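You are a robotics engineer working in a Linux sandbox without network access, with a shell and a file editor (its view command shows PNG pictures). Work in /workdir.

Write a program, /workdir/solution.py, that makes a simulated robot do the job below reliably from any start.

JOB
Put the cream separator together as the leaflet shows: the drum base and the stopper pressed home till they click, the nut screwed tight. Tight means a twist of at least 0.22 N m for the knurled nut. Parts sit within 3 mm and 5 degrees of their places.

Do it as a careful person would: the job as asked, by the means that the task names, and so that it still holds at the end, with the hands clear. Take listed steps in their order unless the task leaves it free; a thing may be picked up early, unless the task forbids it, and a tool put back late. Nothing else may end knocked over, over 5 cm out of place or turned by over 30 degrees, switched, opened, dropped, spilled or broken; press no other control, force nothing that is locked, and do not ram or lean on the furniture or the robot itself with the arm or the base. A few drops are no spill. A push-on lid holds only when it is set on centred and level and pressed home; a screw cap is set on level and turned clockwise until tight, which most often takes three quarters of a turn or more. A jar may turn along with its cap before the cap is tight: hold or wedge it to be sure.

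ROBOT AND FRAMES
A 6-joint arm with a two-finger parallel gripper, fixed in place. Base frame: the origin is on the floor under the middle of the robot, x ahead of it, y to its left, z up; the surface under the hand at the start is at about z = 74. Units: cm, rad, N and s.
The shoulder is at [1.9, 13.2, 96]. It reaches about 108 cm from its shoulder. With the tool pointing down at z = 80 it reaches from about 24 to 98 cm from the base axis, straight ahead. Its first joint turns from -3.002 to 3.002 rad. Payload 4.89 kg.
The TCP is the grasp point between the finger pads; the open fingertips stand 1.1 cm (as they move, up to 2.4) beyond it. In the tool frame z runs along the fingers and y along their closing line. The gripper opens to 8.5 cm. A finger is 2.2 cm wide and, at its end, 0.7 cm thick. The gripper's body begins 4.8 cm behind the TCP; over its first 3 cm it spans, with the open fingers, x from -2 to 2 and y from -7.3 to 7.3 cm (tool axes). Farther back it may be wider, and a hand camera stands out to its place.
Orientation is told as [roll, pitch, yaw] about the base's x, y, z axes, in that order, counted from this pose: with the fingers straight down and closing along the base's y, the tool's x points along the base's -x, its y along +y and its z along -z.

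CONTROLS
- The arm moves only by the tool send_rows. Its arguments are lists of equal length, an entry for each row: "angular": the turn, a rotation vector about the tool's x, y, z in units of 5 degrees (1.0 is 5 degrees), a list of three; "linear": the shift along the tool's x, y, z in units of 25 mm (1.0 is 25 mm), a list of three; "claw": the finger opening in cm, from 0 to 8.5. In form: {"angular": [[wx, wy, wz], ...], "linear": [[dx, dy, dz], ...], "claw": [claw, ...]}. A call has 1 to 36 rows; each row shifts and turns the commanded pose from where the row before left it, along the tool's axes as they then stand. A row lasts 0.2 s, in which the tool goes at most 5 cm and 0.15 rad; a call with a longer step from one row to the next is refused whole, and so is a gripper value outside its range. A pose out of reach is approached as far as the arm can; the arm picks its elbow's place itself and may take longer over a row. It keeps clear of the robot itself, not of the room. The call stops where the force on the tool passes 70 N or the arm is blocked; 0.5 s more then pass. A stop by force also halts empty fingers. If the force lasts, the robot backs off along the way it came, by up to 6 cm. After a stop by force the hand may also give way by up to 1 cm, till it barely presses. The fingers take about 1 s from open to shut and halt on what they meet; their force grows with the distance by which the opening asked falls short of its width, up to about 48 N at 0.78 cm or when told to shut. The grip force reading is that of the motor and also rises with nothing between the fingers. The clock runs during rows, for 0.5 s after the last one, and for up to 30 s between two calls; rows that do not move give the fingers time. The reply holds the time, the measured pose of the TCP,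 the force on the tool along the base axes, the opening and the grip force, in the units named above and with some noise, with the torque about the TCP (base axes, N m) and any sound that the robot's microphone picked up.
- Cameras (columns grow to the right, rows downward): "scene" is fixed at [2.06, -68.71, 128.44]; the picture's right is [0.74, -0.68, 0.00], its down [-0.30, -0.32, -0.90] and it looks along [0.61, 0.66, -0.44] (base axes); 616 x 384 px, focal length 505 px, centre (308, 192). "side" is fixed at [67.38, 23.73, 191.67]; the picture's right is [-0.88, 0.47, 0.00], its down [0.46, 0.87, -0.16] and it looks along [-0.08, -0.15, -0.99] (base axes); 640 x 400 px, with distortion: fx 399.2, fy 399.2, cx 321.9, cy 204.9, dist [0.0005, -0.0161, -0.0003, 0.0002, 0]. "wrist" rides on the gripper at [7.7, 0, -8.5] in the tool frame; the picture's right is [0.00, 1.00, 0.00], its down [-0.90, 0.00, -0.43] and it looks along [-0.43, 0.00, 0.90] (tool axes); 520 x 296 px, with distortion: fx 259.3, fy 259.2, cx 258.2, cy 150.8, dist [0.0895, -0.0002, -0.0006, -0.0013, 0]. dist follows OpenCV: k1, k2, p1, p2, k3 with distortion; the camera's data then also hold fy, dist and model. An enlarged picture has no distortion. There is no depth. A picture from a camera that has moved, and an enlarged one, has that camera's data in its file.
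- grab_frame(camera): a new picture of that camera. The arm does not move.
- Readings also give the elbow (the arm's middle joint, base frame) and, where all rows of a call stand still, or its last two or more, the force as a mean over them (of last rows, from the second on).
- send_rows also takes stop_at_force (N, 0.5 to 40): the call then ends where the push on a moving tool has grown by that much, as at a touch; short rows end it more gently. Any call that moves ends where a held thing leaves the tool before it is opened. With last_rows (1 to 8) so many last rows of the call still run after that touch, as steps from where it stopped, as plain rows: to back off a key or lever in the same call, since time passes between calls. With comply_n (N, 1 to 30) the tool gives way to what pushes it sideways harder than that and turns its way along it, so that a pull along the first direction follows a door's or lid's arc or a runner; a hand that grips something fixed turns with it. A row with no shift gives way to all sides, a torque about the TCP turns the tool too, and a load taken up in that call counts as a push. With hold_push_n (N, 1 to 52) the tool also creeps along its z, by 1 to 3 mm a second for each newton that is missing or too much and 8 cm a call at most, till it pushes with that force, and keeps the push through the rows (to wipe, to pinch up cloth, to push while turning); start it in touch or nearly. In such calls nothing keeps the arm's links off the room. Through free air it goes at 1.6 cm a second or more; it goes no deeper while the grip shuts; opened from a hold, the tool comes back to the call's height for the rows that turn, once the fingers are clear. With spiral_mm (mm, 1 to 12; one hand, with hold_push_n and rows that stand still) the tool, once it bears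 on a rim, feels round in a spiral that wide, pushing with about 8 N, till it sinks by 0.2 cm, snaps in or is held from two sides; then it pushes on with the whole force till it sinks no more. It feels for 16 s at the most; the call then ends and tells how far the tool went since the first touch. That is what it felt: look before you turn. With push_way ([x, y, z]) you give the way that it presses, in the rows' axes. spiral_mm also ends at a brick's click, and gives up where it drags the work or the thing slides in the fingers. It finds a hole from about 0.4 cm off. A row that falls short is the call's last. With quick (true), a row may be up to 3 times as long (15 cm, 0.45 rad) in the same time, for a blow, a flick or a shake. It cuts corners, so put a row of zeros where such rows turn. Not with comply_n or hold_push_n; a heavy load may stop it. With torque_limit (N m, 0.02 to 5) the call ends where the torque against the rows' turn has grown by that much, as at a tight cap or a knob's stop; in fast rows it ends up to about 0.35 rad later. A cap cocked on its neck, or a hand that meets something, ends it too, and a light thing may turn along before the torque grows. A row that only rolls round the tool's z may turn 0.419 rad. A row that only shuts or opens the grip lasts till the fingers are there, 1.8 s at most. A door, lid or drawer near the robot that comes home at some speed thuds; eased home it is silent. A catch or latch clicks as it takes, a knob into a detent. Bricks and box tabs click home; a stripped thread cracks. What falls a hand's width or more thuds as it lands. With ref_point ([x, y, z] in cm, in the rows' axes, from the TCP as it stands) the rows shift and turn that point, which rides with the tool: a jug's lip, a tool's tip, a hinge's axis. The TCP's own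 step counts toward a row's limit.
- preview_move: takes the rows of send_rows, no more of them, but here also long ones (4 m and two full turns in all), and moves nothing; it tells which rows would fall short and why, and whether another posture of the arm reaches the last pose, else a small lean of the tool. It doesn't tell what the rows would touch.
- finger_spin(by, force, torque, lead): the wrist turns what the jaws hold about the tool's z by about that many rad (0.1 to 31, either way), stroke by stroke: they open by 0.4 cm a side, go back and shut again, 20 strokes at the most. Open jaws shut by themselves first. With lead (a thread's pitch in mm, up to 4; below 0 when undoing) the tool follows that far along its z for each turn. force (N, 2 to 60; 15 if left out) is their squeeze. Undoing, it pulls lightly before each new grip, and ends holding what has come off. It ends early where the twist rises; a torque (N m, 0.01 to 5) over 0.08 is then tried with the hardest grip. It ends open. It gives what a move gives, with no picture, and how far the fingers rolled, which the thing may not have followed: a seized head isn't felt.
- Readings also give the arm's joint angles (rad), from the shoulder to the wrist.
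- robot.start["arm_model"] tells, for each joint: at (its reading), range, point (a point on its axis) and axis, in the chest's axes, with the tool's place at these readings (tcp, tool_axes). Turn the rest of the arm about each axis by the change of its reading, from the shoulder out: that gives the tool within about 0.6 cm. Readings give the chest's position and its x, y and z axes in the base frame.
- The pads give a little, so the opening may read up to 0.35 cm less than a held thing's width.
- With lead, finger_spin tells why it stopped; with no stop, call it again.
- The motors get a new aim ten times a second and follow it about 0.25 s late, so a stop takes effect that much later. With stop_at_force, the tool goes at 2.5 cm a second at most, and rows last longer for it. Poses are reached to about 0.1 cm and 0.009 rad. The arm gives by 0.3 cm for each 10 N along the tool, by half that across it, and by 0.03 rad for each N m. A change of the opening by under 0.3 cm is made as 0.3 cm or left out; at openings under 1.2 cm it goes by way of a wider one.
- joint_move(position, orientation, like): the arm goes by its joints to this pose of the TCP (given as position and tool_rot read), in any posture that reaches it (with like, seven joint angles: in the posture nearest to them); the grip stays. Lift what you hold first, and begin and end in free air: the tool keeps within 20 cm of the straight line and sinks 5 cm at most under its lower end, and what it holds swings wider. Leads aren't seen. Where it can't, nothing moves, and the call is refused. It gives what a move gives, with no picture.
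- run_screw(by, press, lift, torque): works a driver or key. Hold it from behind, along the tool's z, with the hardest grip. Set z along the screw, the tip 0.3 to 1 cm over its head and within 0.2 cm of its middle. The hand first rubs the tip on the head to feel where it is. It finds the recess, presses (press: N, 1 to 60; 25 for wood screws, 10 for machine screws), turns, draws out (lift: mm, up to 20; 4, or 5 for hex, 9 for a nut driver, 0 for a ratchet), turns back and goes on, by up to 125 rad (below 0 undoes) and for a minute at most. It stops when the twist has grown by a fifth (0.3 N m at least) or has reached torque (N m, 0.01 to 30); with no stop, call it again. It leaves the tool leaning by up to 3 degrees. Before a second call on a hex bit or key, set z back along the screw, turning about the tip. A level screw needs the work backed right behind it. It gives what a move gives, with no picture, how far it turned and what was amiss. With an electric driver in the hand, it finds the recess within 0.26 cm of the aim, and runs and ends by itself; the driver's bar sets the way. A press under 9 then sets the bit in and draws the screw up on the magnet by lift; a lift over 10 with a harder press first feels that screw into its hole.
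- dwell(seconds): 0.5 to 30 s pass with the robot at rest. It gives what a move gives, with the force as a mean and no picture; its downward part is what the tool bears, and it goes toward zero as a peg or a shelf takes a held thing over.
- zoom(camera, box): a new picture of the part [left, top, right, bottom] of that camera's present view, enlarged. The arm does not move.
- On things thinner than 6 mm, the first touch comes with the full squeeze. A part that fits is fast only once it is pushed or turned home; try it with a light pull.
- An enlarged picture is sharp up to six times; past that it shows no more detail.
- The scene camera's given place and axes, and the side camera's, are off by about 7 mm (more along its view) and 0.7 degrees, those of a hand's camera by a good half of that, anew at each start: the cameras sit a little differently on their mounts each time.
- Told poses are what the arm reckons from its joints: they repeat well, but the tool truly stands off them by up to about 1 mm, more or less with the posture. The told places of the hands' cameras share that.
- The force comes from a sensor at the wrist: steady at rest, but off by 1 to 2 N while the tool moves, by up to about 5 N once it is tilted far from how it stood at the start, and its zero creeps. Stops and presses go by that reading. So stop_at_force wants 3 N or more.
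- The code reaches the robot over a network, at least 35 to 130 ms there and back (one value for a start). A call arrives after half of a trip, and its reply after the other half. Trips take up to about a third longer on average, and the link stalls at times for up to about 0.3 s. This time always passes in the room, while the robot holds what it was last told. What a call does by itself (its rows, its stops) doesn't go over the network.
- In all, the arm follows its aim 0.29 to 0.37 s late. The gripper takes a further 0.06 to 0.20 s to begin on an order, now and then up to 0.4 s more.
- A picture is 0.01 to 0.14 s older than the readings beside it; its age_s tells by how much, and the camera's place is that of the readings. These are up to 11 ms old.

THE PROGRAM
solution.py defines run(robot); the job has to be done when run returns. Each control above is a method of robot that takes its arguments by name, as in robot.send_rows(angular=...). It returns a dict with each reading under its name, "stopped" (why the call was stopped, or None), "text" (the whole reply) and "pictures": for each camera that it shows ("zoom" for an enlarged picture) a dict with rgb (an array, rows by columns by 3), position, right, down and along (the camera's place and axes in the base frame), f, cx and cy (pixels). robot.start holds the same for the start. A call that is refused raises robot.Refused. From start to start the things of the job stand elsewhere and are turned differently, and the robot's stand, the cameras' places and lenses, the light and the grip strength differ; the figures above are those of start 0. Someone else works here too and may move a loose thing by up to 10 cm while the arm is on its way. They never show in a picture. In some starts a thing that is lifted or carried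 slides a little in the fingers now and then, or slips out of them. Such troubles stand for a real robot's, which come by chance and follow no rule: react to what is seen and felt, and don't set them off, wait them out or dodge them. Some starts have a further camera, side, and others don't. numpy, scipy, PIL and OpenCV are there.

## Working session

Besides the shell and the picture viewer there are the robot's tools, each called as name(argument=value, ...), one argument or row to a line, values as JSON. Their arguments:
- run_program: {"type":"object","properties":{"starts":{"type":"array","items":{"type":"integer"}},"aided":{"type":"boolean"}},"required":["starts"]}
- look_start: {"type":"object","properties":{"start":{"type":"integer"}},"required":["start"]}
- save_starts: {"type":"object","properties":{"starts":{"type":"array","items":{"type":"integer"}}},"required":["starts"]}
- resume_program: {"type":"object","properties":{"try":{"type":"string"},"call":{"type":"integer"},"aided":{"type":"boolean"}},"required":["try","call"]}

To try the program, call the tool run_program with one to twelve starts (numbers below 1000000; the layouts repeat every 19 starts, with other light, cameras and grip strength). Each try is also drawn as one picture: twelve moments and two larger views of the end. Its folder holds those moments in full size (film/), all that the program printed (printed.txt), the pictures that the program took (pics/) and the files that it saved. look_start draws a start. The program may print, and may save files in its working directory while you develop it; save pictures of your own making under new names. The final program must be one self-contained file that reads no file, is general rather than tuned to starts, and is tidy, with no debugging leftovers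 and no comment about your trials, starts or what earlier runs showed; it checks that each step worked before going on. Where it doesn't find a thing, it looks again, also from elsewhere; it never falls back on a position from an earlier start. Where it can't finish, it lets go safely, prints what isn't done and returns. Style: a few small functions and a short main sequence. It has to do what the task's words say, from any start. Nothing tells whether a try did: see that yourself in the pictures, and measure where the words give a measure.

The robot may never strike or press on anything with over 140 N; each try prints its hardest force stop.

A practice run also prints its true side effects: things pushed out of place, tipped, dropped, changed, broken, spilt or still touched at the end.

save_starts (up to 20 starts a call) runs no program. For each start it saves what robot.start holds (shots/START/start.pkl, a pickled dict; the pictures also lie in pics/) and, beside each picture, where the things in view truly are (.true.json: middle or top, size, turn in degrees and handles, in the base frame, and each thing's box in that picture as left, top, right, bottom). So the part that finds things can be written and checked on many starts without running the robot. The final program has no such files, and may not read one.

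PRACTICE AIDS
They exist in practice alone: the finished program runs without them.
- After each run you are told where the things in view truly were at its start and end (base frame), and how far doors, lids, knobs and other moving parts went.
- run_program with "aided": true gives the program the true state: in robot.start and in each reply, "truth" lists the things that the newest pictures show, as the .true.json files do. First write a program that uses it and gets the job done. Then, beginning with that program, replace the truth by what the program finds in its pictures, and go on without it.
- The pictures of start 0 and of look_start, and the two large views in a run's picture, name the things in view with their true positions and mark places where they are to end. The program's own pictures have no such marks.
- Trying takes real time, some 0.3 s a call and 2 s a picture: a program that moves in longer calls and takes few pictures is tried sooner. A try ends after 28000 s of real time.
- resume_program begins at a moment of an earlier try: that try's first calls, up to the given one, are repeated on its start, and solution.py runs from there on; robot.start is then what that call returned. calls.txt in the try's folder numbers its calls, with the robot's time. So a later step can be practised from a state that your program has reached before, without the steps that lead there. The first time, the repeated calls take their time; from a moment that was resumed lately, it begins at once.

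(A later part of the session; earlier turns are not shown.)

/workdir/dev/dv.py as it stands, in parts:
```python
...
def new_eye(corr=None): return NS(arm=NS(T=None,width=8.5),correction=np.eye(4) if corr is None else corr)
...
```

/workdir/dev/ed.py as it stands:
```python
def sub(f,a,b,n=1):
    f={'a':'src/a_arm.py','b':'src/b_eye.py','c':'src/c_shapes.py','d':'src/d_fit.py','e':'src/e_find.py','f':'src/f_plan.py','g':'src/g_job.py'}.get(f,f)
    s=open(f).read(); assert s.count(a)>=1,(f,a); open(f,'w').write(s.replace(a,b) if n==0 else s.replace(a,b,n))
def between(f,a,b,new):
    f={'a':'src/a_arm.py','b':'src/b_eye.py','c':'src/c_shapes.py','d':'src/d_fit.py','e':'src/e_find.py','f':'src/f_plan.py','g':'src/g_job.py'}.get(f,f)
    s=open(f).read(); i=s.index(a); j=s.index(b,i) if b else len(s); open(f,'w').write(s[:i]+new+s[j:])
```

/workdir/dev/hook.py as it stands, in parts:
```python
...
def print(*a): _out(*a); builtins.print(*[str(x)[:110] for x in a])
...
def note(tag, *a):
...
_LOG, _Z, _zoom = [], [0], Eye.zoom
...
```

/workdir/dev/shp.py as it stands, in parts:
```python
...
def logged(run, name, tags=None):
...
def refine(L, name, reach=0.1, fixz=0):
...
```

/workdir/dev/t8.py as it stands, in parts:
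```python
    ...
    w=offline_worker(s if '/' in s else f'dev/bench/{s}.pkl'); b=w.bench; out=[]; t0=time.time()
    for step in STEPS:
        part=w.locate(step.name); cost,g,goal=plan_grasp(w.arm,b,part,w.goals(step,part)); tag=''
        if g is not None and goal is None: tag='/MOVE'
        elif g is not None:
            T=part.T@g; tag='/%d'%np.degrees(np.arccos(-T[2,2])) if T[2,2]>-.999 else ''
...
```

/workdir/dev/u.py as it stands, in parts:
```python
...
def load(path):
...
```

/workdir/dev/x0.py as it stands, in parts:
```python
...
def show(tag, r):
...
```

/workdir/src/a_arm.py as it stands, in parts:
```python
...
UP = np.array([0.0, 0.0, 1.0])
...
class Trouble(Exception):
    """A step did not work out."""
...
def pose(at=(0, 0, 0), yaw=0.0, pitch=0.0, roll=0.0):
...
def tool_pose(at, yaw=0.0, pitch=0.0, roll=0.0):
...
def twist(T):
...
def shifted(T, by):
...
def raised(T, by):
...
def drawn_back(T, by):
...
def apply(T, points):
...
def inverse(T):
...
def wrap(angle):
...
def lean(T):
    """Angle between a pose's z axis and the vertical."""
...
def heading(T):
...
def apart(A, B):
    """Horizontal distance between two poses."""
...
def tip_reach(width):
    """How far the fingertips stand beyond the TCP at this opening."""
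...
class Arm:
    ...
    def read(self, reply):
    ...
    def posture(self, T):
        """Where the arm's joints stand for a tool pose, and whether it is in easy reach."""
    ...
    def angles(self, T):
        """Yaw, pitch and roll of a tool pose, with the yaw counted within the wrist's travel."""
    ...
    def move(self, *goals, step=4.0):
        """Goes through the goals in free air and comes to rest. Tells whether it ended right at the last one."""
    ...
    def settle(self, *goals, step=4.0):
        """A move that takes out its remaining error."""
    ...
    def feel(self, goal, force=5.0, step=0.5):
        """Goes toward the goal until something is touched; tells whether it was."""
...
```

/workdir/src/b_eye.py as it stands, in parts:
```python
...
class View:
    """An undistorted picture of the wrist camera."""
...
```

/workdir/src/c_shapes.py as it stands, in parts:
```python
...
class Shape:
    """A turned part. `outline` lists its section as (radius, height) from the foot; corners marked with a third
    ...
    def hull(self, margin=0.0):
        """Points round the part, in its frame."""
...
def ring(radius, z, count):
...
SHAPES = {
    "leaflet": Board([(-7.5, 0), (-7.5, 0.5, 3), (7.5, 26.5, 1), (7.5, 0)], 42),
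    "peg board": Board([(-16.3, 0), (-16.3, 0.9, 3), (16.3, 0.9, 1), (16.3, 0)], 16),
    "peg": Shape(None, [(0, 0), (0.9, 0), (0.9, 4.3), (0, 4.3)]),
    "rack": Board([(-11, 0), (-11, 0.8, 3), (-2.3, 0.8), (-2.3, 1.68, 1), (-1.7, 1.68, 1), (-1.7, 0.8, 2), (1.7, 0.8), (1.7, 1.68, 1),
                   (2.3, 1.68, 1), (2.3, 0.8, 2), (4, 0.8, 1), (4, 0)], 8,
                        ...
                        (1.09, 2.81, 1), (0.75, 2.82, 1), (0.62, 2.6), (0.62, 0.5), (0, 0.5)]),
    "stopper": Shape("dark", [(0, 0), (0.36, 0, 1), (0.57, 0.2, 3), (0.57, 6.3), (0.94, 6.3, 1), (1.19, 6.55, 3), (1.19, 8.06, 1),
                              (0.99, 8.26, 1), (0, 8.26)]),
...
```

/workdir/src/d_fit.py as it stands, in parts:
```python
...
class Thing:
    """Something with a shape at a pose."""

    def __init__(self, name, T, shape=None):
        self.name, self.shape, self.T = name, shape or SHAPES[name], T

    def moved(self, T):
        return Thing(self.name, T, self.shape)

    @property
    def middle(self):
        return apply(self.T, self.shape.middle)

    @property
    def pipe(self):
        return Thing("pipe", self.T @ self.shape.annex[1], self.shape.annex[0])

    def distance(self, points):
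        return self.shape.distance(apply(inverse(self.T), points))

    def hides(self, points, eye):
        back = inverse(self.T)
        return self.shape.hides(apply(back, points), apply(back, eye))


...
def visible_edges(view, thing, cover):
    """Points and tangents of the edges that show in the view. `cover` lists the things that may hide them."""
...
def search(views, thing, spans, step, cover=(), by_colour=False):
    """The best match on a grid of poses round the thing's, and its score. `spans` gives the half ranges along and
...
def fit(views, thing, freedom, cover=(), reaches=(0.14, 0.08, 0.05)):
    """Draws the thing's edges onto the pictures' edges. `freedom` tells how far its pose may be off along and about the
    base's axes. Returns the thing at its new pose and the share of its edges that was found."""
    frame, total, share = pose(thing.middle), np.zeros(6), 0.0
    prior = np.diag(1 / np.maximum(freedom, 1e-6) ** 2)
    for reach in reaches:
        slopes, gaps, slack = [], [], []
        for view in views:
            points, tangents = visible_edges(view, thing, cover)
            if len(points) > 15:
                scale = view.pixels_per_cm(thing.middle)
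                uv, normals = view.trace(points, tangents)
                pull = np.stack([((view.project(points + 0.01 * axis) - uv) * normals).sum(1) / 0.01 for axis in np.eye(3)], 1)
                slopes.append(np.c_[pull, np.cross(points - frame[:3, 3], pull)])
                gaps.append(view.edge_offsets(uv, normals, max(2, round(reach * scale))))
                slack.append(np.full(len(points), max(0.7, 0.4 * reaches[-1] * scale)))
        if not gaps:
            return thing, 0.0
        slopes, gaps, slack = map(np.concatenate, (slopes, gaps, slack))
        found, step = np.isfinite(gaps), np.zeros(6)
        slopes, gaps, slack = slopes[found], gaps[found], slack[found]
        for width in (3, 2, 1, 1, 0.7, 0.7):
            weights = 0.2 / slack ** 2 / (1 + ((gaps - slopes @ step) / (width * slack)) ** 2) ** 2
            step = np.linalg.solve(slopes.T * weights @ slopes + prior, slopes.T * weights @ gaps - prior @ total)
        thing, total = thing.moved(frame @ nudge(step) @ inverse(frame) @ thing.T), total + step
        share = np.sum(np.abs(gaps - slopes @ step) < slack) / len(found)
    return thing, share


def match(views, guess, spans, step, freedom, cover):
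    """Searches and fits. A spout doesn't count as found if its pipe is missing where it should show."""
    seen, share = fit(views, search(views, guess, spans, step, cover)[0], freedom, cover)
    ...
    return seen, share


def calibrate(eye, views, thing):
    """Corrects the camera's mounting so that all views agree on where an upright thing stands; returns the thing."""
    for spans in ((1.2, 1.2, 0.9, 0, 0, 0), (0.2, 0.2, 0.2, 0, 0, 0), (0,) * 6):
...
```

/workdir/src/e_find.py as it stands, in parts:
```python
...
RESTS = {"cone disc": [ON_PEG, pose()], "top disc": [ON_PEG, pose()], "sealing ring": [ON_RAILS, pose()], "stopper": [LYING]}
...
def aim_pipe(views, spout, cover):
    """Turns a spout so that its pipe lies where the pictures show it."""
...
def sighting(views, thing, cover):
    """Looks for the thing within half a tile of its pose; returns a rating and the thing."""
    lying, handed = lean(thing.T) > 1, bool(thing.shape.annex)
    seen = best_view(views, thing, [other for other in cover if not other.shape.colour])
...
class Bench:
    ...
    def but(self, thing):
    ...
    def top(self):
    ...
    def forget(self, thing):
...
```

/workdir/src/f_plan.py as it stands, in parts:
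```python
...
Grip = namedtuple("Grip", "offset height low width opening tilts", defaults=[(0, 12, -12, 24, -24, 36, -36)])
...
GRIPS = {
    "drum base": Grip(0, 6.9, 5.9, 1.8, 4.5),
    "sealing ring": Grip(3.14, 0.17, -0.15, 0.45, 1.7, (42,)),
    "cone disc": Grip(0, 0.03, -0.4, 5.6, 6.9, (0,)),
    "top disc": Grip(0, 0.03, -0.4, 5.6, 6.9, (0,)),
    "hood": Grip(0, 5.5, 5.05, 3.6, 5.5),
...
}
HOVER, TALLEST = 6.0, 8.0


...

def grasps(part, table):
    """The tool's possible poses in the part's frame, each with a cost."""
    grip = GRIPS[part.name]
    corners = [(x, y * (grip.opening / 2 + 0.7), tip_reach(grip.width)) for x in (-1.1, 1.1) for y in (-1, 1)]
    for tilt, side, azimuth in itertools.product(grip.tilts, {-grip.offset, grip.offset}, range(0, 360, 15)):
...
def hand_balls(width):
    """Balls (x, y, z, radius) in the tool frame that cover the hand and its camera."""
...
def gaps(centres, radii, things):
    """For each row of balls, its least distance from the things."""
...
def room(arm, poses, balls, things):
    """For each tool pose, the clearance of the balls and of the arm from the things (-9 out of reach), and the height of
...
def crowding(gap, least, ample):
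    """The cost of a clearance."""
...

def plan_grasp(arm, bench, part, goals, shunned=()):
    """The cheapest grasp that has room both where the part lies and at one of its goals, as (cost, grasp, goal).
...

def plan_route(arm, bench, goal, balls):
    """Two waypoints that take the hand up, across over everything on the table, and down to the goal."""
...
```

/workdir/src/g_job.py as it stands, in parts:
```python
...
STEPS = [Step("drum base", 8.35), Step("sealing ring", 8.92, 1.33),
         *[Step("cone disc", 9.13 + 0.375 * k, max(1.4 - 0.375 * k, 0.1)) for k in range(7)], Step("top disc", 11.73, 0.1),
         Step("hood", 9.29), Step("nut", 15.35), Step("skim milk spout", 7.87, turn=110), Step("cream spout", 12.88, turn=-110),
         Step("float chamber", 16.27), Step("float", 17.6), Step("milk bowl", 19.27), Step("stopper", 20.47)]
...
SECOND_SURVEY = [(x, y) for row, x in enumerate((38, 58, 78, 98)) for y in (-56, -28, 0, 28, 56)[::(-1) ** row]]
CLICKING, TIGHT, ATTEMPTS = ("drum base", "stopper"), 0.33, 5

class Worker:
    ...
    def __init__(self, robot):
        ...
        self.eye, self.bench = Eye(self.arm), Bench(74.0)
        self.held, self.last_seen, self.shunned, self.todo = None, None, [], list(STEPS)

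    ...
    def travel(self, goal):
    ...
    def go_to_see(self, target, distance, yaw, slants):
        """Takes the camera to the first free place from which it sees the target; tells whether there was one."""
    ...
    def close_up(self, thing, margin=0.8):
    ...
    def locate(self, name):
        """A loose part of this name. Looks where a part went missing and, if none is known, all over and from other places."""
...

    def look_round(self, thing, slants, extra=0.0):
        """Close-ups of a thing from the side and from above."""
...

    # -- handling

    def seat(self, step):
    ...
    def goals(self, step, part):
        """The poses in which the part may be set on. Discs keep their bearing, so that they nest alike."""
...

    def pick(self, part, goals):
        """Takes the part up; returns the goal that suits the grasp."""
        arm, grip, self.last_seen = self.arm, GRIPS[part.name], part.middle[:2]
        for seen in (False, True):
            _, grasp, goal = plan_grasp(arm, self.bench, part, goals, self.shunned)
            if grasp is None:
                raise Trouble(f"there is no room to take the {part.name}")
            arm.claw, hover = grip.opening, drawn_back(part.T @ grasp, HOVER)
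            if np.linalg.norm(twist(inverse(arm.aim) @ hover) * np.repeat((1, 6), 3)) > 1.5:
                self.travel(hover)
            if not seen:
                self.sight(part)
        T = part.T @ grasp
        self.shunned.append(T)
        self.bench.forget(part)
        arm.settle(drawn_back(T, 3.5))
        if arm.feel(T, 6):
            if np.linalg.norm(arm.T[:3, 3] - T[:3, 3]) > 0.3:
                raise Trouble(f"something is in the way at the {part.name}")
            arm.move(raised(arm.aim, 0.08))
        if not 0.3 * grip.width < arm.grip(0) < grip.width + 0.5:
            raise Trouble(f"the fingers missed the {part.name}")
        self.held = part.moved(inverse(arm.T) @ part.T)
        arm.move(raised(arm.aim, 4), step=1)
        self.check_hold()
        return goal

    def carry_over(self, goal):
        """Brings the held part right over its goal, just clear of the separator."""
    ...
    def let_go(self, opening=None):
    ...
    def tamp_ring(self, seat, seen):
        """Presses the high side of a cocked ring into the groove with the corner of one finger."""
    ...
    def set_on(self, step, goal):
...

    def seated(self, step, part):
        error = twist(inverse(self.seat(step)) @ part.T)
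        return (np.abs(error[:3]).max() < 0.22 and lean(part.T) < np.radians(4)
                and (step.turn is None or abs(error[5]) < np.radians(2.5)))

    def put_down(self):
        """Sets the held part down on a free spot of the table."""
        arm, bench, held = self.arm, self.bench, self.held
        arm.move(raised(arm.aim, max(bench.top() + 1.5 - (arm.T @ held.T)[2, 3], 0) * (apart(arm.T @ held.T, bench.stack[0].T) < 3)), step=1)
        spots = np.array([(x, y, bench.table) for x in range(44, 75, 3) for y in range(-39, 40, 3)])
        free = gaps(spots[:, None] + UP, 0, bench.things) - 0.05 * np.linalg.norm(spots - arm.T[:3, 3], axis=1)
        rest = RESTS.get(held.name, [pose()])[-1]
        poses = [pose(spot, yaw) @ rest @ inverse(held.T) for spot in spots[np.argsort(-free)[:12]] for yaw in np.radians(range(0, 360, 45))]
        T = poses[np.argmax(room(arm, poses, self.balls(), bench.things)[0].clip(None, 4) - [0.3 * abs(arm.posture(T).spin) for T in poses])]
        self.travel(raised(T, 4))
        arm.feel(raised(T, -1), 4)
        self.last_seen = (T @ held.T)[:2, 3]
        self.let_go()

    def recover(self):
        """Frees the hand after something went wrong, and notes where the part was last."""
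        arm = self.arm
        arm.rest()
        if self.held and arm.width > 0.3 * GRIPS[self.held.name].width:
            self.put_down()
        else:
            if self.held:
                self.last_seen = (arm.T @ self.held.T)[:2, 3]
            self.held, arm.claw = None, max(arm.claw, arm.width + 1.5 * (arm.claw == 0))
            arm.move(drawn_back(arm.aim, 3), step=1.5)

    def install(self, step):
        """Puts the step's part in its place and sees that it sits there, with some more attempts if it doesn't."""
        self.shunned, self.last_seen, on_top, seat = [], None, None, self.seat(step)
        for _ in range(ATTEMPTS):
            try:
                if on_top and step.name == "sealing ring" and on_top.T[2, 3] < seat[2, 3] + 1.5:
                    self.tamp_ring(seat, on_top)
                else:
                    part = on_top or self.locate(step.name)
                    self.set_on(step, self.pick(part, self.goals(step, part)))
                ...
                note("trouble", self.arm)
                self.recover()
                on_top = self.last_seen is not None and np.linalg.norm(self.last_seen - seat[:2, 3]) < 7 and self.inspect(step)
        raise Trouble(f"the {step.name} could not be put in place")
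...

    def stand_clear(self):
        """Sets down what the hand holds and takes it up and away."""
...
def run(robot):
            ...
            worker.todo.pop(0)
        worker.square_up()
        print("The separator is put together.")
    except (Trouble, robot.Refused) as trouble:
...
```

View /workdir/pics/b.png

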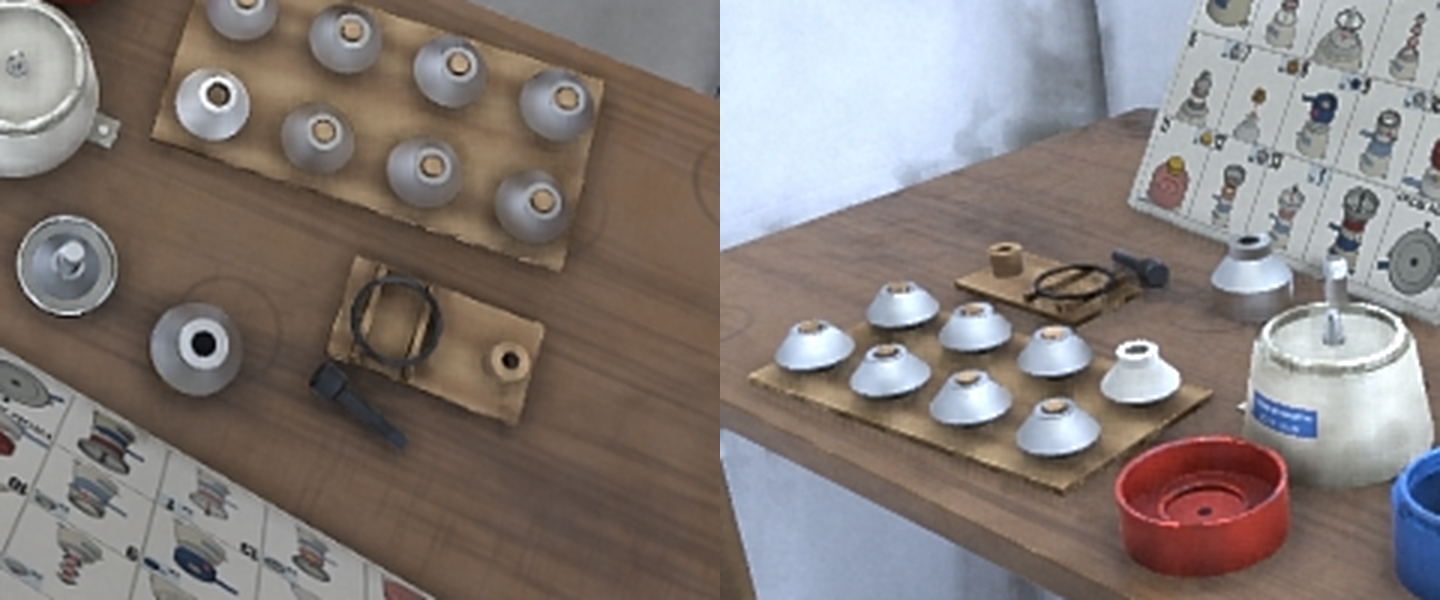

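```bash
cd /workdir && cat > /tmp/e.py <<'EOF'
exec(open('dev/ed.py').read())
between('c','    "stopper": Shape(','}\n','''    "stopper": Shape("dark", [(0, 0), (0.37, 0, 1), (0.59, 0.22, 3), (0.59, 6.45), (1, 6.45, 1), (1.2, 6.65, 3), (1.2, 8.2, 1), (1, 8.4, 1),
                              (0, 8.4)]),
''')
sub('d','''        share = np.sum(np.abs(gaps - slopes @ step) < slack) / len(found)''','''        share = np.sum(np.abs(gaps - slopes @ step) < np.maximum(slack * LENIENT, 1)) / len(found)''')
between('d','def match(','def calibrate','''def match(views, guess, cover, aside, rise=0.0, tilt=0.0, step=0.15):
    """Searches so far round the guess and fits. A spout's bearing is judged by its pipe alone, and the spout doesn't count as found
    if the pipe is missing where it should show."""
    piped = bool(guess.shape.annex) and sum(len(visible_edges(view, guess.pipe, [guess, *cover])[0]) for view in views) > 40
    turn = 0.1 * (piped or lean(guess.T) > 1 and lean(guess.T) < 2.2)
    seen = search(views, guess, (aside, aside, rise, tilt, tilt, turn * (tilt == 0)), step, cover)[0]
    seen, share = fit(views, seen, (0.3, 0.3, 0.3, 0.1, 0.1, turn) if rise else (0.3, 0.3, 0.05, 0, 0, turn), cover)
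    if piped:
        share = min(share, 2 * fit(views, seen.pipe, (0.1, 0.1, 0.1, 0, 0, 0), [seen, *cover], (0.15,))[1])
    return seen, share


''')
EOF
cp -r src /tmp/src_026; python3 /tmp/e.py; cat > dev/y3.py <<'EOF'
exec(open('dev/shp.py').read())
import collections
def all_logged(run):
    fits=pickle.load(open(f'runs/{run}/fits.pkl','rb')); files=sorted(glob.glob(f'runs/{run}/pics/*_zoom.json'))
    for tag,n,T,vs,cover,share,corr in fits:
        if tag!='inspect' or not vs: continue
        eye=new_eye(corr); views=[]
        for k,tool,width in vs:
            p=json.load(open(files[k])); p['rgb']=np.array(Image.open(files[k][:-4]+'png').convert('RGB')); eye.arm.T=tool; eye.arm.width=width; views.append(View(p,eye))
        yield NS(thing=Thing(n,T),views=views,cover=[Thing(a,b) for a,b in cover if a in SHAPES],share=share,key=vs[0][0])
res=collections.defaultdict(list)
for run in sys.argv[1:]:
    prev=None; last=None
    for e in all_logged(run):
        if last is not None and e.key==last.key: continue
        if last is not None and (last.thing.name!=e.thing.name or abs(last.thing.T[2,3]-e.thing.T[2,3])>.25 and 'disc' in e.thing.name): prev=last
        last=e; n=e.thing.name; H=e.cover[0].T
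        lev=[s.level for s in STEPS if s.name==n]; lev=min(lev,key=lambda l:abs(H[2,3]+l-e.thing.T[2,3]))
        if n=='milk bowl' and prev.thing.name=='stopper': continue
        g=Thing(n,pose((*H[:2,3],H[2,3]+lev),heading(e.thing.T)))
        for kind,src in (('pos',e),('neg',prev)):
            if src is None: continue
            out=[]
            for LENIENT in (1,1.75):
                th,s=match(src.views,g,e.cover,.45,.15); out.append(s)
            res[n,kind].append(out+[th.T[2,3]-g.T[2,3]])
for (n,kind),v in res.items():
    v=np.array(v); o=np.argsort(v[:,0]*(1 if kind=='pos' else -1))[:5]; print('%-16s'%n,kind,' '.join('%.2f/%.2f(%.1f)'%tuple(v[i]) for i in o))
EOF
(python3 dev/y3.py 026_start7 026_start8 026_start9 > /tmp/a.txt &  python3 dev/y3.py 026_start12 026_start17 026_start6 > /tmp/b.txt; wait); cat /tmp/a.txt /tmp/b.txt
```

```text
drum base        pos 0.87/0.90(0.1) 0.88/0.90(0.0) 0.89/0.91(0.1)
sealing ring     pos 0.41/0.47(0.2) 0.45/0.56(0.2) 0.63/0.69(0.0) 0.69/0.74(0.1) 0.76/0.81(-0.2)
sealing ring     neg 0.29/0.35(0.2) 0.29/0.33(0.3) 0.28/0.33(0.3) 0.27/0.33(0.2) 0.27/0.31(0.1)
cone disc        pos 0.66/0.78(0.1) 0.72/0.79(0.0) 0.78/0.86(0.1) 0.80/0.88(0.0) 0.81/0.88(0.0)
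cone disc        neg 0.92/0.96(-0.3) 0.91/0.95(-0.3) 0.90/0.95(-0.3) 0.87/0.92(-0.3) 0.86/0.88(-0.3)
top disc         pos 0.66/0.74(-0.0) 0.69/0.77(-0.0) 0.77/0.80(-0.0) 0.82/0.87(0.0)
top disc         neg 0.64/0.67(-0.3) 0.64/0.67(-0.3) 0.64/0.67(-0.3) 0.62/0.68(-0.3)
hood             pos 0.88/0.91(0.0) 0.89/0.93(0.1)
hood             neg 0.32/0.36(-0.2) 0.28/0.32(-0.1)
nut              pos 0.81/0.96(-0.0) 0.83/0.97(0.0)
nut              neg 0.51/0.52(-0.1) 0.50/0.51(0.0)
skim milk spout  pos 0.87/0.91(0.0) 0.88/0.90(0.0)
skim milk spout  neg 0.11/0.13(-0.2) 0.09/0.12(0.2)
cream spout      pos 0.80/0.85(0.0) 0.83/0.86(0.0)
cream spout      neg 0.32/0.36(-0.0) 0.03/0.04(-0.2)
float chamber    pos 0.89/0.91(0.0) 0.93/0.94(0.0)
float chamber    neg 0.26/0.29(-0.1) 0.25/0.29(-0.3)
float            pos 0.92/0.95(-0.0) 0.93/0.95(0.0)
float            neg 0.46/0.49(-0.2) 0.41/0.50(-0.1)
milk bowl        pos 0.95/0.97(-0.0) 0.96/0.97(-0.0)
milk bowl        neg 0.29/0.35(-0.2) 0.29/0.34(0.2)
stopper          pos 0.62/0.70(-0.2) 0.67/0.80(-0.2)
stopper          neg 0.31/0.33(-0.2) 0.20/0.24(0.0)
drum base        pos 0.87/0.91(0.0) 0.88/0.91(0.1) 0.88/0.90(0.1)
sealing ring     pos 0.72/0.75(0.0) 0.73/0.78(0.1) 0.75/0.80(0.0)
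sealing ring     neg 0.28/0.31(0.2) 0.27/0.32(0.1) 0.25/0.29(-0.0)
cone disc        pos 0.60/0.66(0.1) 0.76/0.87(0.1) 0.77/0.86(0.1) 0.80/0.90(0.1) 0.82/0.87(0.1)
cone disc        neg 0.91/0.93(-0.3) 0.90/0.94(-0.3) 0.89/0.91(-0.3) 0.88/0.90(-0.3) 0.88/0.91(-0.3)
top disc         pos 0.54/0.60(0.1) 0.62/0.71(-0.0) 0.77/0.79(0.1) 0.82/0.84(0.1) 0.83/0.89(0.1)
top disc         neg 0.63/0.70(-0.3) 0.63/0.70(-0.3) 0.59/0.68(-0.2) 0.58/0.68(-0.2) 0.58/0.68(-0.2)
hood             pos 0.86/0.88(0.1) 0.87/0.89(0.0) 0.89/0.92(0.0)
hood             neg 0.33/0.36(-0.3) 0.31/0.36(0.0) 0.27/0.32(-0.2)
nut              pos 0.77/0.92(0.0) 0.86/0.96(0.0) 0.87/0.98(0.0)
nut              neg 0.48/0.52(-0.1) 0.47/0.51(-0.1) 0.47/0.49(-0.0)
skim milk spout  pos 0.67/0.79(-0.0) 0.81/0.84(0.0) 0.81/0.85(0.0) 0.82/0.85(-0.0) 0.82/0.86(-0.0)
skim milk spout  neg 0.12/0.13(-0.1) 0.12/0.14(-0.1) 0.12/0.13(-0.1) 0.12/0.13(-0.1) 0.11/0.13(-0.1)
cream spout      pos 0.78/0.85(-0.0) 0.85/0.87(-0.0)
cream spout      neg 0.23/0.28(-0.2) 0.12/0.20(-0.1)
float chamber    pos 0.92/0.95(0.0) 0.93/0.94(0.0)
float chamber    neg 0.29/0.34(0.0) 0.21/0.24(-0.2)
float            pos 0.77/0.88(-0.0) 0.78/0.89(-0.0)
float            neg 0.45/0.53(-0.1) 0.43/0.51(-0.1)
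milk bowl        pos 0.91/0.95(-0.0) 0.98/0.98(0.0)
milk bowl        neg 0.35/0.43(-0.2) 0.31/0.35(0.1)
stopper          pos 0.77/0.83(-0.2)
stopper          neg 0.29/0.31(-0.3)
```

```bash
cd /workdir && sed -i 's/np.maximum(slack \* LENIENT, 1)/np.maximum(1.75 * slack, 1)/' src/d_fit.py && sed -i 's/np.maximum(1.75 \* slack, 1)/1.75 * slack/' src/d_fit.py && cat > dev/y4.py <<'EOF'
exec(open('dev/shp.py').read())
for name in ('top disc','cone disc','sealing ring'):
  for tag in ('inspect','hold','sight'):
    L=sum([logged('026_start%d'%s,name,(tag,)) for s in ((6,8,9,11,12,17) if name!='cone disc' else (7,12,17))],[])
    print(name,tag,len(L)); refine(L,name,fixz=1 if name!='sealing ring' else 2)
EOF
python3 dev/y4.py
```

```text
top disc inspect 13
  [2.87 0.05] -> [2.877 0.058] sd [0.003 0.025] n 1372 found 1.00 good 0.84
  [1.4  1.92] -> [1.403 1.92 ] sd [0.008 0.   ] n 319 found 0.79 good 0.45
  [1.4  2.79] -> [1.398 2.78 ] sd [0.005 0.029] n 642 found 0.75 good 0.52
  [0.95 2.79] -> [0.96  2.783] sd [0.006 0.033] n 414 found 0.95 good 0.63
top disc hold 16
  [2.87 0.05] -> [2.879 0.037] sd [0.008 0.018] n 655 found 0.96 good 0.85
  [1.4  1.92] -> [1.404 1.92 ] sd [0.01 0.  ] n 230 found 0.73 good 0.63
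  [1.4  2.79] -> [1.389 2.782] sd [0.006 0.015] n 442 found 0.98 good 0.81
  [0.95 2.79] -> [0.947 2.78 ] sd [0.005 0.015] n 448 found 1.00 good 0.95
top disc sight 8
  [2.87 0.05] -> [2.881 0.066] sd [0.01  0.055] n 392 found 1.00 good 0.73
  [1.4  1.92] -> [1.402 1.92 ] sd [0.017 0.   ] n 115 found 0.77 good 0.58
  [1.4  2.79] -> [1.4   2.793] sd [0.009 0.043] n 211 found 0.91 good 0.81
  [0.95 2.79] -> [0.956 2.79 ] sd [0.008 0.043] n 201 found 0.99 good 0.94
cone disc inspect 21
  [2.87 0.08] -> [2.87  0.085] sd [0.003 0.017] n 2246 found 0.98 good 0.72
  [1.4 2. ] -> [1.401 2.   ] sd [0.003 0.   ] n 935 found 0.99 good 0.88
  [0.95 2.  ] -> [0.96  1.989] sd [0.005 0.024] n 637 found 1.00 good 0.74
cone disc hold 32
  [2.87 0.08] -> [2.872 0.088] sd [0.006 0.01 ] n 1319 found 0.95 good 0.80
  [1.4 2. ] -> [1.4 2. ] sd [0.004 0.   ] n 896 found 1.00 good 0.85
  [0.95 2.  ] -> [0.951 2.011] sd [0.004 0.007] n 896 found 1.00 good 1.00
cone disc sight 16
  [2.87 0.08] -> [2.878 0.086] sd [0.006 0.026] n 912 found 0.93 good 0.71
  [1.4 2. ] -> [1.402 2.   ] sd [0.005 0.   ] n 448 found 1.00 good 0.94
  [0.95 2.  ] -> [0.955 1.997] sd [0.005 0.019] n 411 found 1.00 good 1.00
sealing ring inspect 13
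  [2.94 0.  ] -> [2.942 0.025] sd [0.005 0.026] n 1088 found 0.99 good 0.76
  [3.39 0.  ] -> [3.399 0.05 ] sd [0.005 0.037] n 784 found 0.93 good 0.36
  [3.39 0.35] -> [3.391 0.35 ] sd [0.004 0.   ] n 1467 found 0.93 good 0.52
  [2.94 0.35] -> [2.932 0.328] sd [0.003 0.018] n 1419 found 0.97 good 0.55
sealing ring hold 12
  [2.94 0.  ] -> [ 2.948 -0.008] sd [0.022 0.061] n 311 found 1.00 good 0.96
  [3.39 0.  ] -> [3.401 0.053] sd [0.019 0.139] n 67 found 0.97 good 0.45
  [3.39 0.35] -> [3.388 0.35 ] sd [0.01 0.  ] n 422 found 1.00 good 0.95
  [2.94 0.35] -> [2.917 0.394] sd [0.026 0.067] n 315 found 0.99 good 0.73
sealing ring sight 6
  [2.94 0.  ] -> [2.934 0.056] sd [0.012 0.043] n 279 found 1.00 good 0.83
  [3.39 0.  ] -> [3.399 0.074] sd [0.014 0.1  ] n 112 found 1.00 good 0.67
  [3.39 0.35] -> [3.394 0.35 ] sd [0.01 0.  ] n 332 found 0.99 good 0.89
  [2.94 0.35] -> [2.938 0.354] sd [0.012 0.039] n 286 found 0.99 good 0.78
```

```bash
cd /workdir && cat > /tmp/e.py <<'EOF'
exec(open('dev/ed.py').read())
sub('d','''turn = 0.1 * (piped or lean(guess.T) > 1 and lean(guess.T) < 2.2)''','''turn = 0.1 * (piped or guess.lying)''')
sub('d','''    @property
    def pipe(self):''','''    @property
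    def lying(self):
        return abs(self.T[2, 2]) < 0.8

    @property
    def pipe(self):''')
sub('e','lying, handed = lean(thing.T) > 1, bool','lying, handed = thing.lying, bool')
# grips
sub('f','''HOVER, TALLEST = 6.0, 8.0
''','''SPARE_GRIPS = {"stopper": [Grip(0, height, None, 1.2, 2.4, (85, -85, 65, -65)) for height in (5, 3.5, 2)]}
HOVER, TALLEST = 6.0, 8.0
Plan = namedtuple("Plan", "cost grip grasp goal")
''')
sub('f','''def grasps(part, table):
    """The tool's possible poses in the part's frame, each with a cost."""
    grip = GRIPS[part.name]
''','''def grasps(part, grip, table):
    """The tool's possible poses in the part's frame, each with a cost."""
''')
between('f','def plan_grasp(','def plan_route','''def free_grasps(arm, bench, part, grip, shunned):
    """The grasps that have room where the part lies, as plans without a goal, the cheapest first."""
    balls, plans = hand_balls(grip.opening), []
    for grasp, cost in grasps(part, grip, bench.table):
        T = part.T @ grasp
        gap, lowest = room(arm, [T, drawn_back(T, 2), drawn_back(T, HOVER), raised(T, 4), raised(T, TALLEST + 2)], balls, bench.but(part))
        own = gaps(np.array([apply(drawn_back(T, back), balls[:, :3]) for back in (0, 1, 2)]), balls[:, 3], [part])
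        cost += crowding(gap.min(), 0.05, 2) + 0.15 * abs(arm.angles(T)[0] - arm.angles(arm.aim)[0])
        if lowest.min() > bench.table - 0.1 and own.min() > -0.1 and cost < np.inf:
            plans.append(Plan(cost + sum(2 * (np.abs(twist(inverse(T) @ old)).max() < 0.7) for old in shunned), grip, grasp, None))
    return sorted(plans, key=lambda plan: plan.cost)


def plan_grasp(arm, bench, part, goals, shunned=()):
    """The cheapest grasp that has room both where the part lies and at one of its goals. Failing that, one without a goal, by which
    the part can be moved to a better place; its cost is told as high. None if the part can't be taken at all."""
    grip = GRIPS[part.name]
    plans, best = free_grasps(arm, bench, part, grip, shunned), Plan(np.inf, grip, None, None)
    for plan in plans:
        for goal in goals if plan.cost < best.cost else ():
            T = goal @ plan.grasp
            above = raised(T, max(bench.top() + 2 - goal[2, 3], 2))
            gap = room(arm, [T, above, drawn_back(T, HOVER)], hand_balls(grip.opening), bench.but(part))[0]
            cost = plan.cost + crowding(gap.min(), -0.3, 1) + 0.15 * abs(arm.angles(T)[0] - arm.angles(part.T @ plan.grasp)[0])
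            cost += 2 * max(abs(arm.posture(T).spin) - 2.2, 0)
            if cost < best.cost:
                best = plan._replace(cost=cost, goal=goal)
    if best.cost < 5:
        return best
    plans += [plan for spare in SPARE_GRIPS.get(part.name, ()) for plan in free_grasps(arm, bench, part, spare, shunned)]
    plans = [plan._replace(cost=plan.cost + 5) for plan in plans] + [best] * (best.cost < np.inf)
    return min(plans, key=lambda plan: plan.cost, default=None)


''')
between('g','    def look_round(','    # -- handling','''    def look_round(self, thing, yaw, slants, extra):
        """Close-ups of a thing from the side and from above."""
        distance = 10 + 2.4 * np.abs(thing.shape.hull()[:, 0]).max() + extra
        return [self.close_up(thing, 1.5) for slant in slants if self.go_to_see(thing.middle, distance, yaw, (slant, 12))]

    def sight(self, part):
        """Sets a loose part's pose right from close by, and from more sides if it doesn't seem to lie flat."""
        views, cover = [self.close_up(part, 1.5)], self.bench.but(part)
        seen, share = match(views, part, cover, 1.2)
        note("sight", views, seen, share, cover, part)
        if 0.3 < share < SURE:
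            views += self.look_round(seen, self.arm.angles(self.arm.aim)[0], (30, -20), 6)
            seen, share = match(views, seen, cover, 0.6, 0.6, 0.15)
            note("study", views, seen, share, cover, part)
        if share < 0.48:
            self.bench.forget(part)
            raise Trouble(f"the {part.name} is not where it was")
        part.T = seen.T

    def check_hold(self):
        """Sees how the held part sits in the fingers."""
        part, cover = self.held.moved(self.arm.T @ self.held.T), self.bench.things
        views = [self.close_up(part, 1.2)]
        seen, share = match(views, part, cover, 0.24, 0.36, 0, 0.12)
        if share < SURE:
            seen, share = max((seen, share), match(views, part, cover, 0.6, 0.9, 0.2, 0.2), key=lambda pair: pair[1])
        note("hold", views, seen, share, cover, part)
        if share < LIKELY:
            raise Trouble(f"the {part.name} doesn't sit right in the fingers")
        self.held = seen.moved(inverse(self.arm.T) @ seen.T)

    def inspect(self, step):
        """Looks at the separator, from a second side if need be. Returns the step's part as it is seen there, or None."""
        stack, part = [thing for thing in self.bench.stack if thing.name != step.name], Thing(step.name, self.seat(step))
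        yaw, slants = (heading(part.T) + np.pi, (40, 15)) if step.turn else (self.arm.angles(self.arm.aim)[0], (28, -5))
        above = np.clip(self.bench.top() - part.T[2, 3], 1, 8) / 2
        for side in (0, 1.2 if yaw < 0 else -1.2):
            views = self.look_round(part, yaw + side, slants, max(self.bench.top() - part.middle[2], 0.3 * part.shape.height))
            guess = aim_pipe([self.eye.close_up(part.middle + ring(13, 0, 12)[0])], part, stack) if step.turn else part
            seen, share = match(views, guess, stack, 0.45, 0.15)
            if share < SURE or seen.T[2, 3] < part.T[2, 3] - 0.2:
                higher = match(views, guess.moved(raised(guess.T, above)), stack, 0.4, above, 0.3)
                seen, share = max((seen, share * (seen.T[2, 3] > part.T[2, 3] - 0.2)), higher, key=lambda pair: pair[1])
            note("inspect", views, seen, share, stack, part)
            if share > LIKELY and seen.T[2, 3] > part.T[2, 3] - 0.2:
                return seen
        return None

''')
between('g','    def pick(','    def carry_over','''    def pick(self, part, goals):
        """Takes the part up; returns the goal that suits the grasp."""
        arm, self.last_seen = self.arm, part.middle[:2]
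        for seen in (False, True):
            plan = plan_grasp(arm, self.bench, part, goals, self.shunned)
            if plan is None:
                raise Trouble(f"there is no room to take the {part.name}")
            T, self.grip = part.T @ plan.grasp, plan.grip
            arm.claw = self.grip.opening
            if np.linalg.norm(twist(inverse(arm.aim) @ drawn_back(T, HOVER)) * np.repeat((1, 6), 3)) > 1.5:
                self.travel(drawn_back(T, HOVER))
            if not seen:
                self.sight(part)
        self.shunned.append(T)
        self.bench.forget(part)
        arm.settle(drawn_back(T, 3.5))
        if arm.feel(T, 6):
            if np.linalg.norm(arm.T[:3, 3] - T[:3, 3]) > 0.3:
                raise Trouble(f"something is in the way at the {part.name}")
            arm.move(raised(arm.aim, 0.08))
        if not 0.3 * self.grip.width < arm.grip(0) < self.grip.width + 0.5:
            raise Trouble(f"the fingers missed the {part.name}")
        self.held = part.moved(inverse(arm.T) @ part.T)
        arm.move(raised(arm.aim, 4), step=1)
        self.check_hold()
        return plan.goal

''')
between('g','    def seated(','    def stand_clear','''    def seated(self, step, part):
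        return np.abs((part.T - self.seat(step))[:3, 3]).max() < 0.22 and lean(part.T) < np.radians(4)

    def off_bearing(self, step, part):
        """By how much a spout is turned from its bearing; zero if that is near enough."""
        error = wrap(heading(part.T) - heading(self.seat(step)))
        return error if step.turn and abs(error) > np.radians(2) else 0.0

    def lead(self, ways, opening, claw):
        """Takes hold of something on the separator and leads it along that way of the tool which has most room."""
        def ease(way):
            poses = [drawn_back(way[0], HOVER), *way, drawn_back(way[-1], HOVER)]
            return min(room(arm, poses, hand_balls(opening)[30:], self.bench.things)[0].min(), 2) + way[0][2, 2] ** 2
        arm = self.arm
        way = max(ways, key=ease)
        arm.claw = opening
        self.travel(drawn_back(way[0], HOVER))
        arm.settle(way[0], step=1)
        arm.grip(claw)
        arm.settle(*way[1:], step=0.5)
        note("led", arm)
        self.let_go(opening)

    def swing_spout(self, step, error):
        """Takes a spout's pipe loosely between the fingers and leads it round to its bearing."""
        pipe = Thing(step.name, np.eye(4)).pipe
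        end = apply(pipe.T, (0, 0, pipe.shape.height - 1))
        holds = [drawn_back(tool_pose(end, yaw, np.cos(yaw) * tilt), tip_reach(2) - 1) for yaw in (0, np.pi) for tilt in np.radians(range(0, 76, 15))]
        turns = np.linspace(error, 0, int(abs(error) / 0.15) + 2)
        self.lead([[self.seat(step) @ pose(yaw=turn) @ hold for turn in turns] for hold in holds], 4.0, 2.0)

    def centre_bowl(self, bowl):
        """Takes the bowl by the stopper and sets it in the middle."""
        off = (self.bench.stack[0].T - bowl.T)[:3, 3] * [1, 1, 0]
        T = drawn_back(tool_pose(apply(self.seat(STEPS[-1]), (0, 0, 6.7)) - off, self.arm.angles(self.arm.aim)[0]), tip_reach(2.4))
        self.lead([[T, shifted(T, off + 0.1 * UP), shifted(T, off)]], 4.0, 0.0)

    def put_down(self, step):
        """Sets the held part down on a free spot of the table, so that it is easy to take again."""
        arm, bench, held = self.arm, self.bench, self.held
        arm.move(raised(arm.aim, max(bench.top() + 1.5 - (arm.T @ held.T)[2, 3], 0) * (apart(arm.T @ held.T, bench.stack[0].T) < 3)), step=1)
        spots = np.array([(x, y, bench.table) for x in range(44, 75, 3) for y in range(-39, 40, 3)])
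        free = gaps(spots[:, None] + UP, 0, bench.things) - 0.05 * np.linalg.norm(spots - arm.T[:3, 3], axis=1)
        rest = RESTS.get(held.name, [pose()])[-1]
        rest = min((rest @ pose(yaw=spin) for spin in np.radians(range(0, 360, 3))), key=lambda T: (T @ inverse(held.T))[2, 2])
        choices = []
        for yaw in np.radians(range(0, 360, 45)):
            parts = [held.moved(pose(spot, yaw) @ rest) for spot in spots[np.argsort(-free)[:12]]]
            gap = room(arm, [part.T @ inverse(held.T) for part in parts], self.balls(), bench.things)[0].clip(None, 4)
            part = parts[np.argmax(gap)]
            plan = plan_grasp(arm, bench, part, self.goals(step, part))
            choices.append((crowding(gap.max(), 0, 4) + (plan.cost if plan else 99), part.T))
        T = min(choices, key=lambda choice: choice[0])[1] @ inverse(held.T)
        self.travel(raised(T, 4))
        arm.feel(raised(T, -1), 4)
        self.last_seen = (T @ held.T)[:2, 3]
        self.let_go()

    def recover(self, step):
        """Frees the hand after something went wrong, and notes where the part was last."""
        arm = self.arm
        arm.rest()
        if self.held and arm.width > 0.3 * self.grip.width:
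            self.put_down(step)
        else:
            if self.held:
                self.last_seen = (arm.T @ self.held.T)[:2, 3]
            self.held, arm.claw = None, max(arm.claw, arm.width + 1.5 * (arm.claw == 0))
            arm.move(drawn_back(arm.aim, 3), step=1.5)

    def install(self, step):
        """Puts the step's part in its place and sees that it sits there, with some more attempts if it doesn't."""
        self.shunned, self.last_seen, on_top, seat, troubled = [], None, None, self.seat(step), False
        for _ in range(ATTEMPTS):
            try:
                if troubled:
                    self.recover(step)
                    on_top = self.last_seen is not None and np.linalg.norm(self.last_seen - seat[:2, 3]) < 7 and self.inspect(step)
                if on_top and step.name == "sealing ring" and on_top.T[2, 3] < seat[2, 3] + 1.5:
                    self.tamp_ring(seat, on_top)
                elif on_top and step.turn and self.seated(step, on_top):
                    self.swing_spout(step, self.off_bearing(step, on_top))
                else:
                    part = on_top or self.locate(step.name)
                    self.set_on(step, self.pick(part, self.goals(step, part)))
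                on_top, self.last_seen, troubled = self.inspect(step), seat[:2, 3], False
                if step.name in CLICKING or on_top and self.seated(step, on_top) and not self.off_bearing(step, on_top):
                    return self.bench.stack.append(on_top or Thing(step.name, seat))
                print(f"The {step.name} is not in its place yet.")
            except Trouble as trouble:
                print(f"Going over it again, as {trouble}.")
                note("trouble", self.arm)
                troubled = True
        raise Trouble(f"the {step.name} could not be put in place")

    def square_up(self, step):
        """Sees that a spout or the bowl hasn't shifted under the later parts, and sets it right if it has."""
        for _ in range(4):
            part = self.inspect(step)
            if part is None:
                break
            if self.off_bearing(step, part):
                self.swing_spout(step, self.off_bearing(step, part))
            elif step.turn or self.seated(step, part):
                return
            else:
                self.centre_bowl(part)
        raise Trouble(f"the {step.name} isn't seen to sit right in the end")

''')
sub('g','''            self.recover()
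        self.arm.move(raised(self.arm.aim, np.clip''','''            self.recover(self.todo[0])
        self.arm.move(raised(self.arm.aim, np.clip''')
sub('g','''        worker.square_up()
''','''        for step in STEPS:
            if step.turn or step.name == "milk bowl":
                worker.square_up(step)
''')
sub('g','''CLICKING, TIGHT, ATTEMPTS = ("drum base", "stopper"), 0.33, 5''','''CLICKING, TIGHT, ATTEMPTS = ("drum base", "stopper"), 0.33, 8
SURE, LIKELY = 0.68, 0.56''')
sub('g','''        self.held, self.last_seen, self.shunned, self.todo = None, None, [], list(STEPS)''','''        self.held, self.grip, self.last_seen, self.shunned, self.todo = None, None, None, [], list(STEPS)''')
EOF
python3 /tmp/e.py; cat > dev/y5.py <<'EOF'
exec(open('dev/shp.py').read())
import collections
res=collections.defaultdict(list)
for run in sys.argv[1:]:
  for n in GRIPS:
    for e in logged(run,n,('sight','hold'))[:4]:
        th=e.thing
        if n=='stopper' and e.tag=='sight': th=th.moved(raised(th.T,74.97-th.middle[2]))
        th,s=match(e.views,th,e.cover,*((1.2,) if e.tag=='sight' else (.24,.36,0,.12))); res[n,e.tag].append(s)
for k,v in res.items(): print(k,np.sort(v)[:6].round(2))
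EOF
python3 dev/y5.py 026_start6 026_start7 026_start8 026_start9 026_start11 026_start12 026_start17
```

```text
('drum base', 'sight') [0.86 0.86 0.87 0.87 0.87 0.89]
('drum base', 'hold') [0.82 0.82 0.83 0.84 0.84 0.85]
('sealing ring', 'sight') [0.89 0.89 0.91 0.92 0.92 0.93]
('sealing ring', 'hold') [0.86 0.87 0.89 0.91 0.91 0.91]
('cone disc', 'sight') [0.88 0.88 0.9  0.92 0.93 0.93]
('cone disc', 'hold') [0.83 0.88 0.9  0.91 0.91 0.91]
('top disc', 'sight') [0.77 0.85 0.86 0.86 0.88 0.88]
('top disc', 'hold') [0.86 0.86 0.86 0.88 0.88 0.89]
('hood', 'sight') [0.89 0.89 0.9  0.9  0.91 0.93]
('hood', 'hold') [0.89 0.89 0.9  0.91 0.92 0.92]
('nut', 'sight') [0.95 0.97 0.98 0.98 0.99 0.99]
('nut', 'hold') [0.92 0.94 0.94 0.95 0.96 0.96]
('skim milk spout', 'sight') [0.8  0.85 0.86 0.9  0.91 0.92]
('skim milk spout', 'hold') [0.85 0.87 0.88 0.91 0.91 0.91]
('cream spout', 'sight') [0.8  0.87 0.92 0.92 0.92]
('cream spout', 'hold') [0.87 0.88 0.89 0.89 0.9  0.9 ]
('float chamber', 'sight') [0.91 0.93 0.93 0.95 0.95]
('float chamber', 'hold') [0.88 0.9  0.91 0.92 0.92 0.92]
('float', 'sight') [0.86 0.9  0.91 0.93 0.94]
('float', 'hold') [0.9  0.9  0.91 0.91 0.91 0.92]
('milk bowl', 'sight') [0.16 0.96 0.96 0.97 0.99 0.99]
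('milk bowl', 'hold') [0.9  0.91 0.91 0.92 0.92 0.93]
('stopper', 'sight') [0.54 0.74 0.75 0.76 0.79 0.8 ]
('stopper', 'hold') [0.67 0.83 0.87 0.87 0.89 0.92]
```

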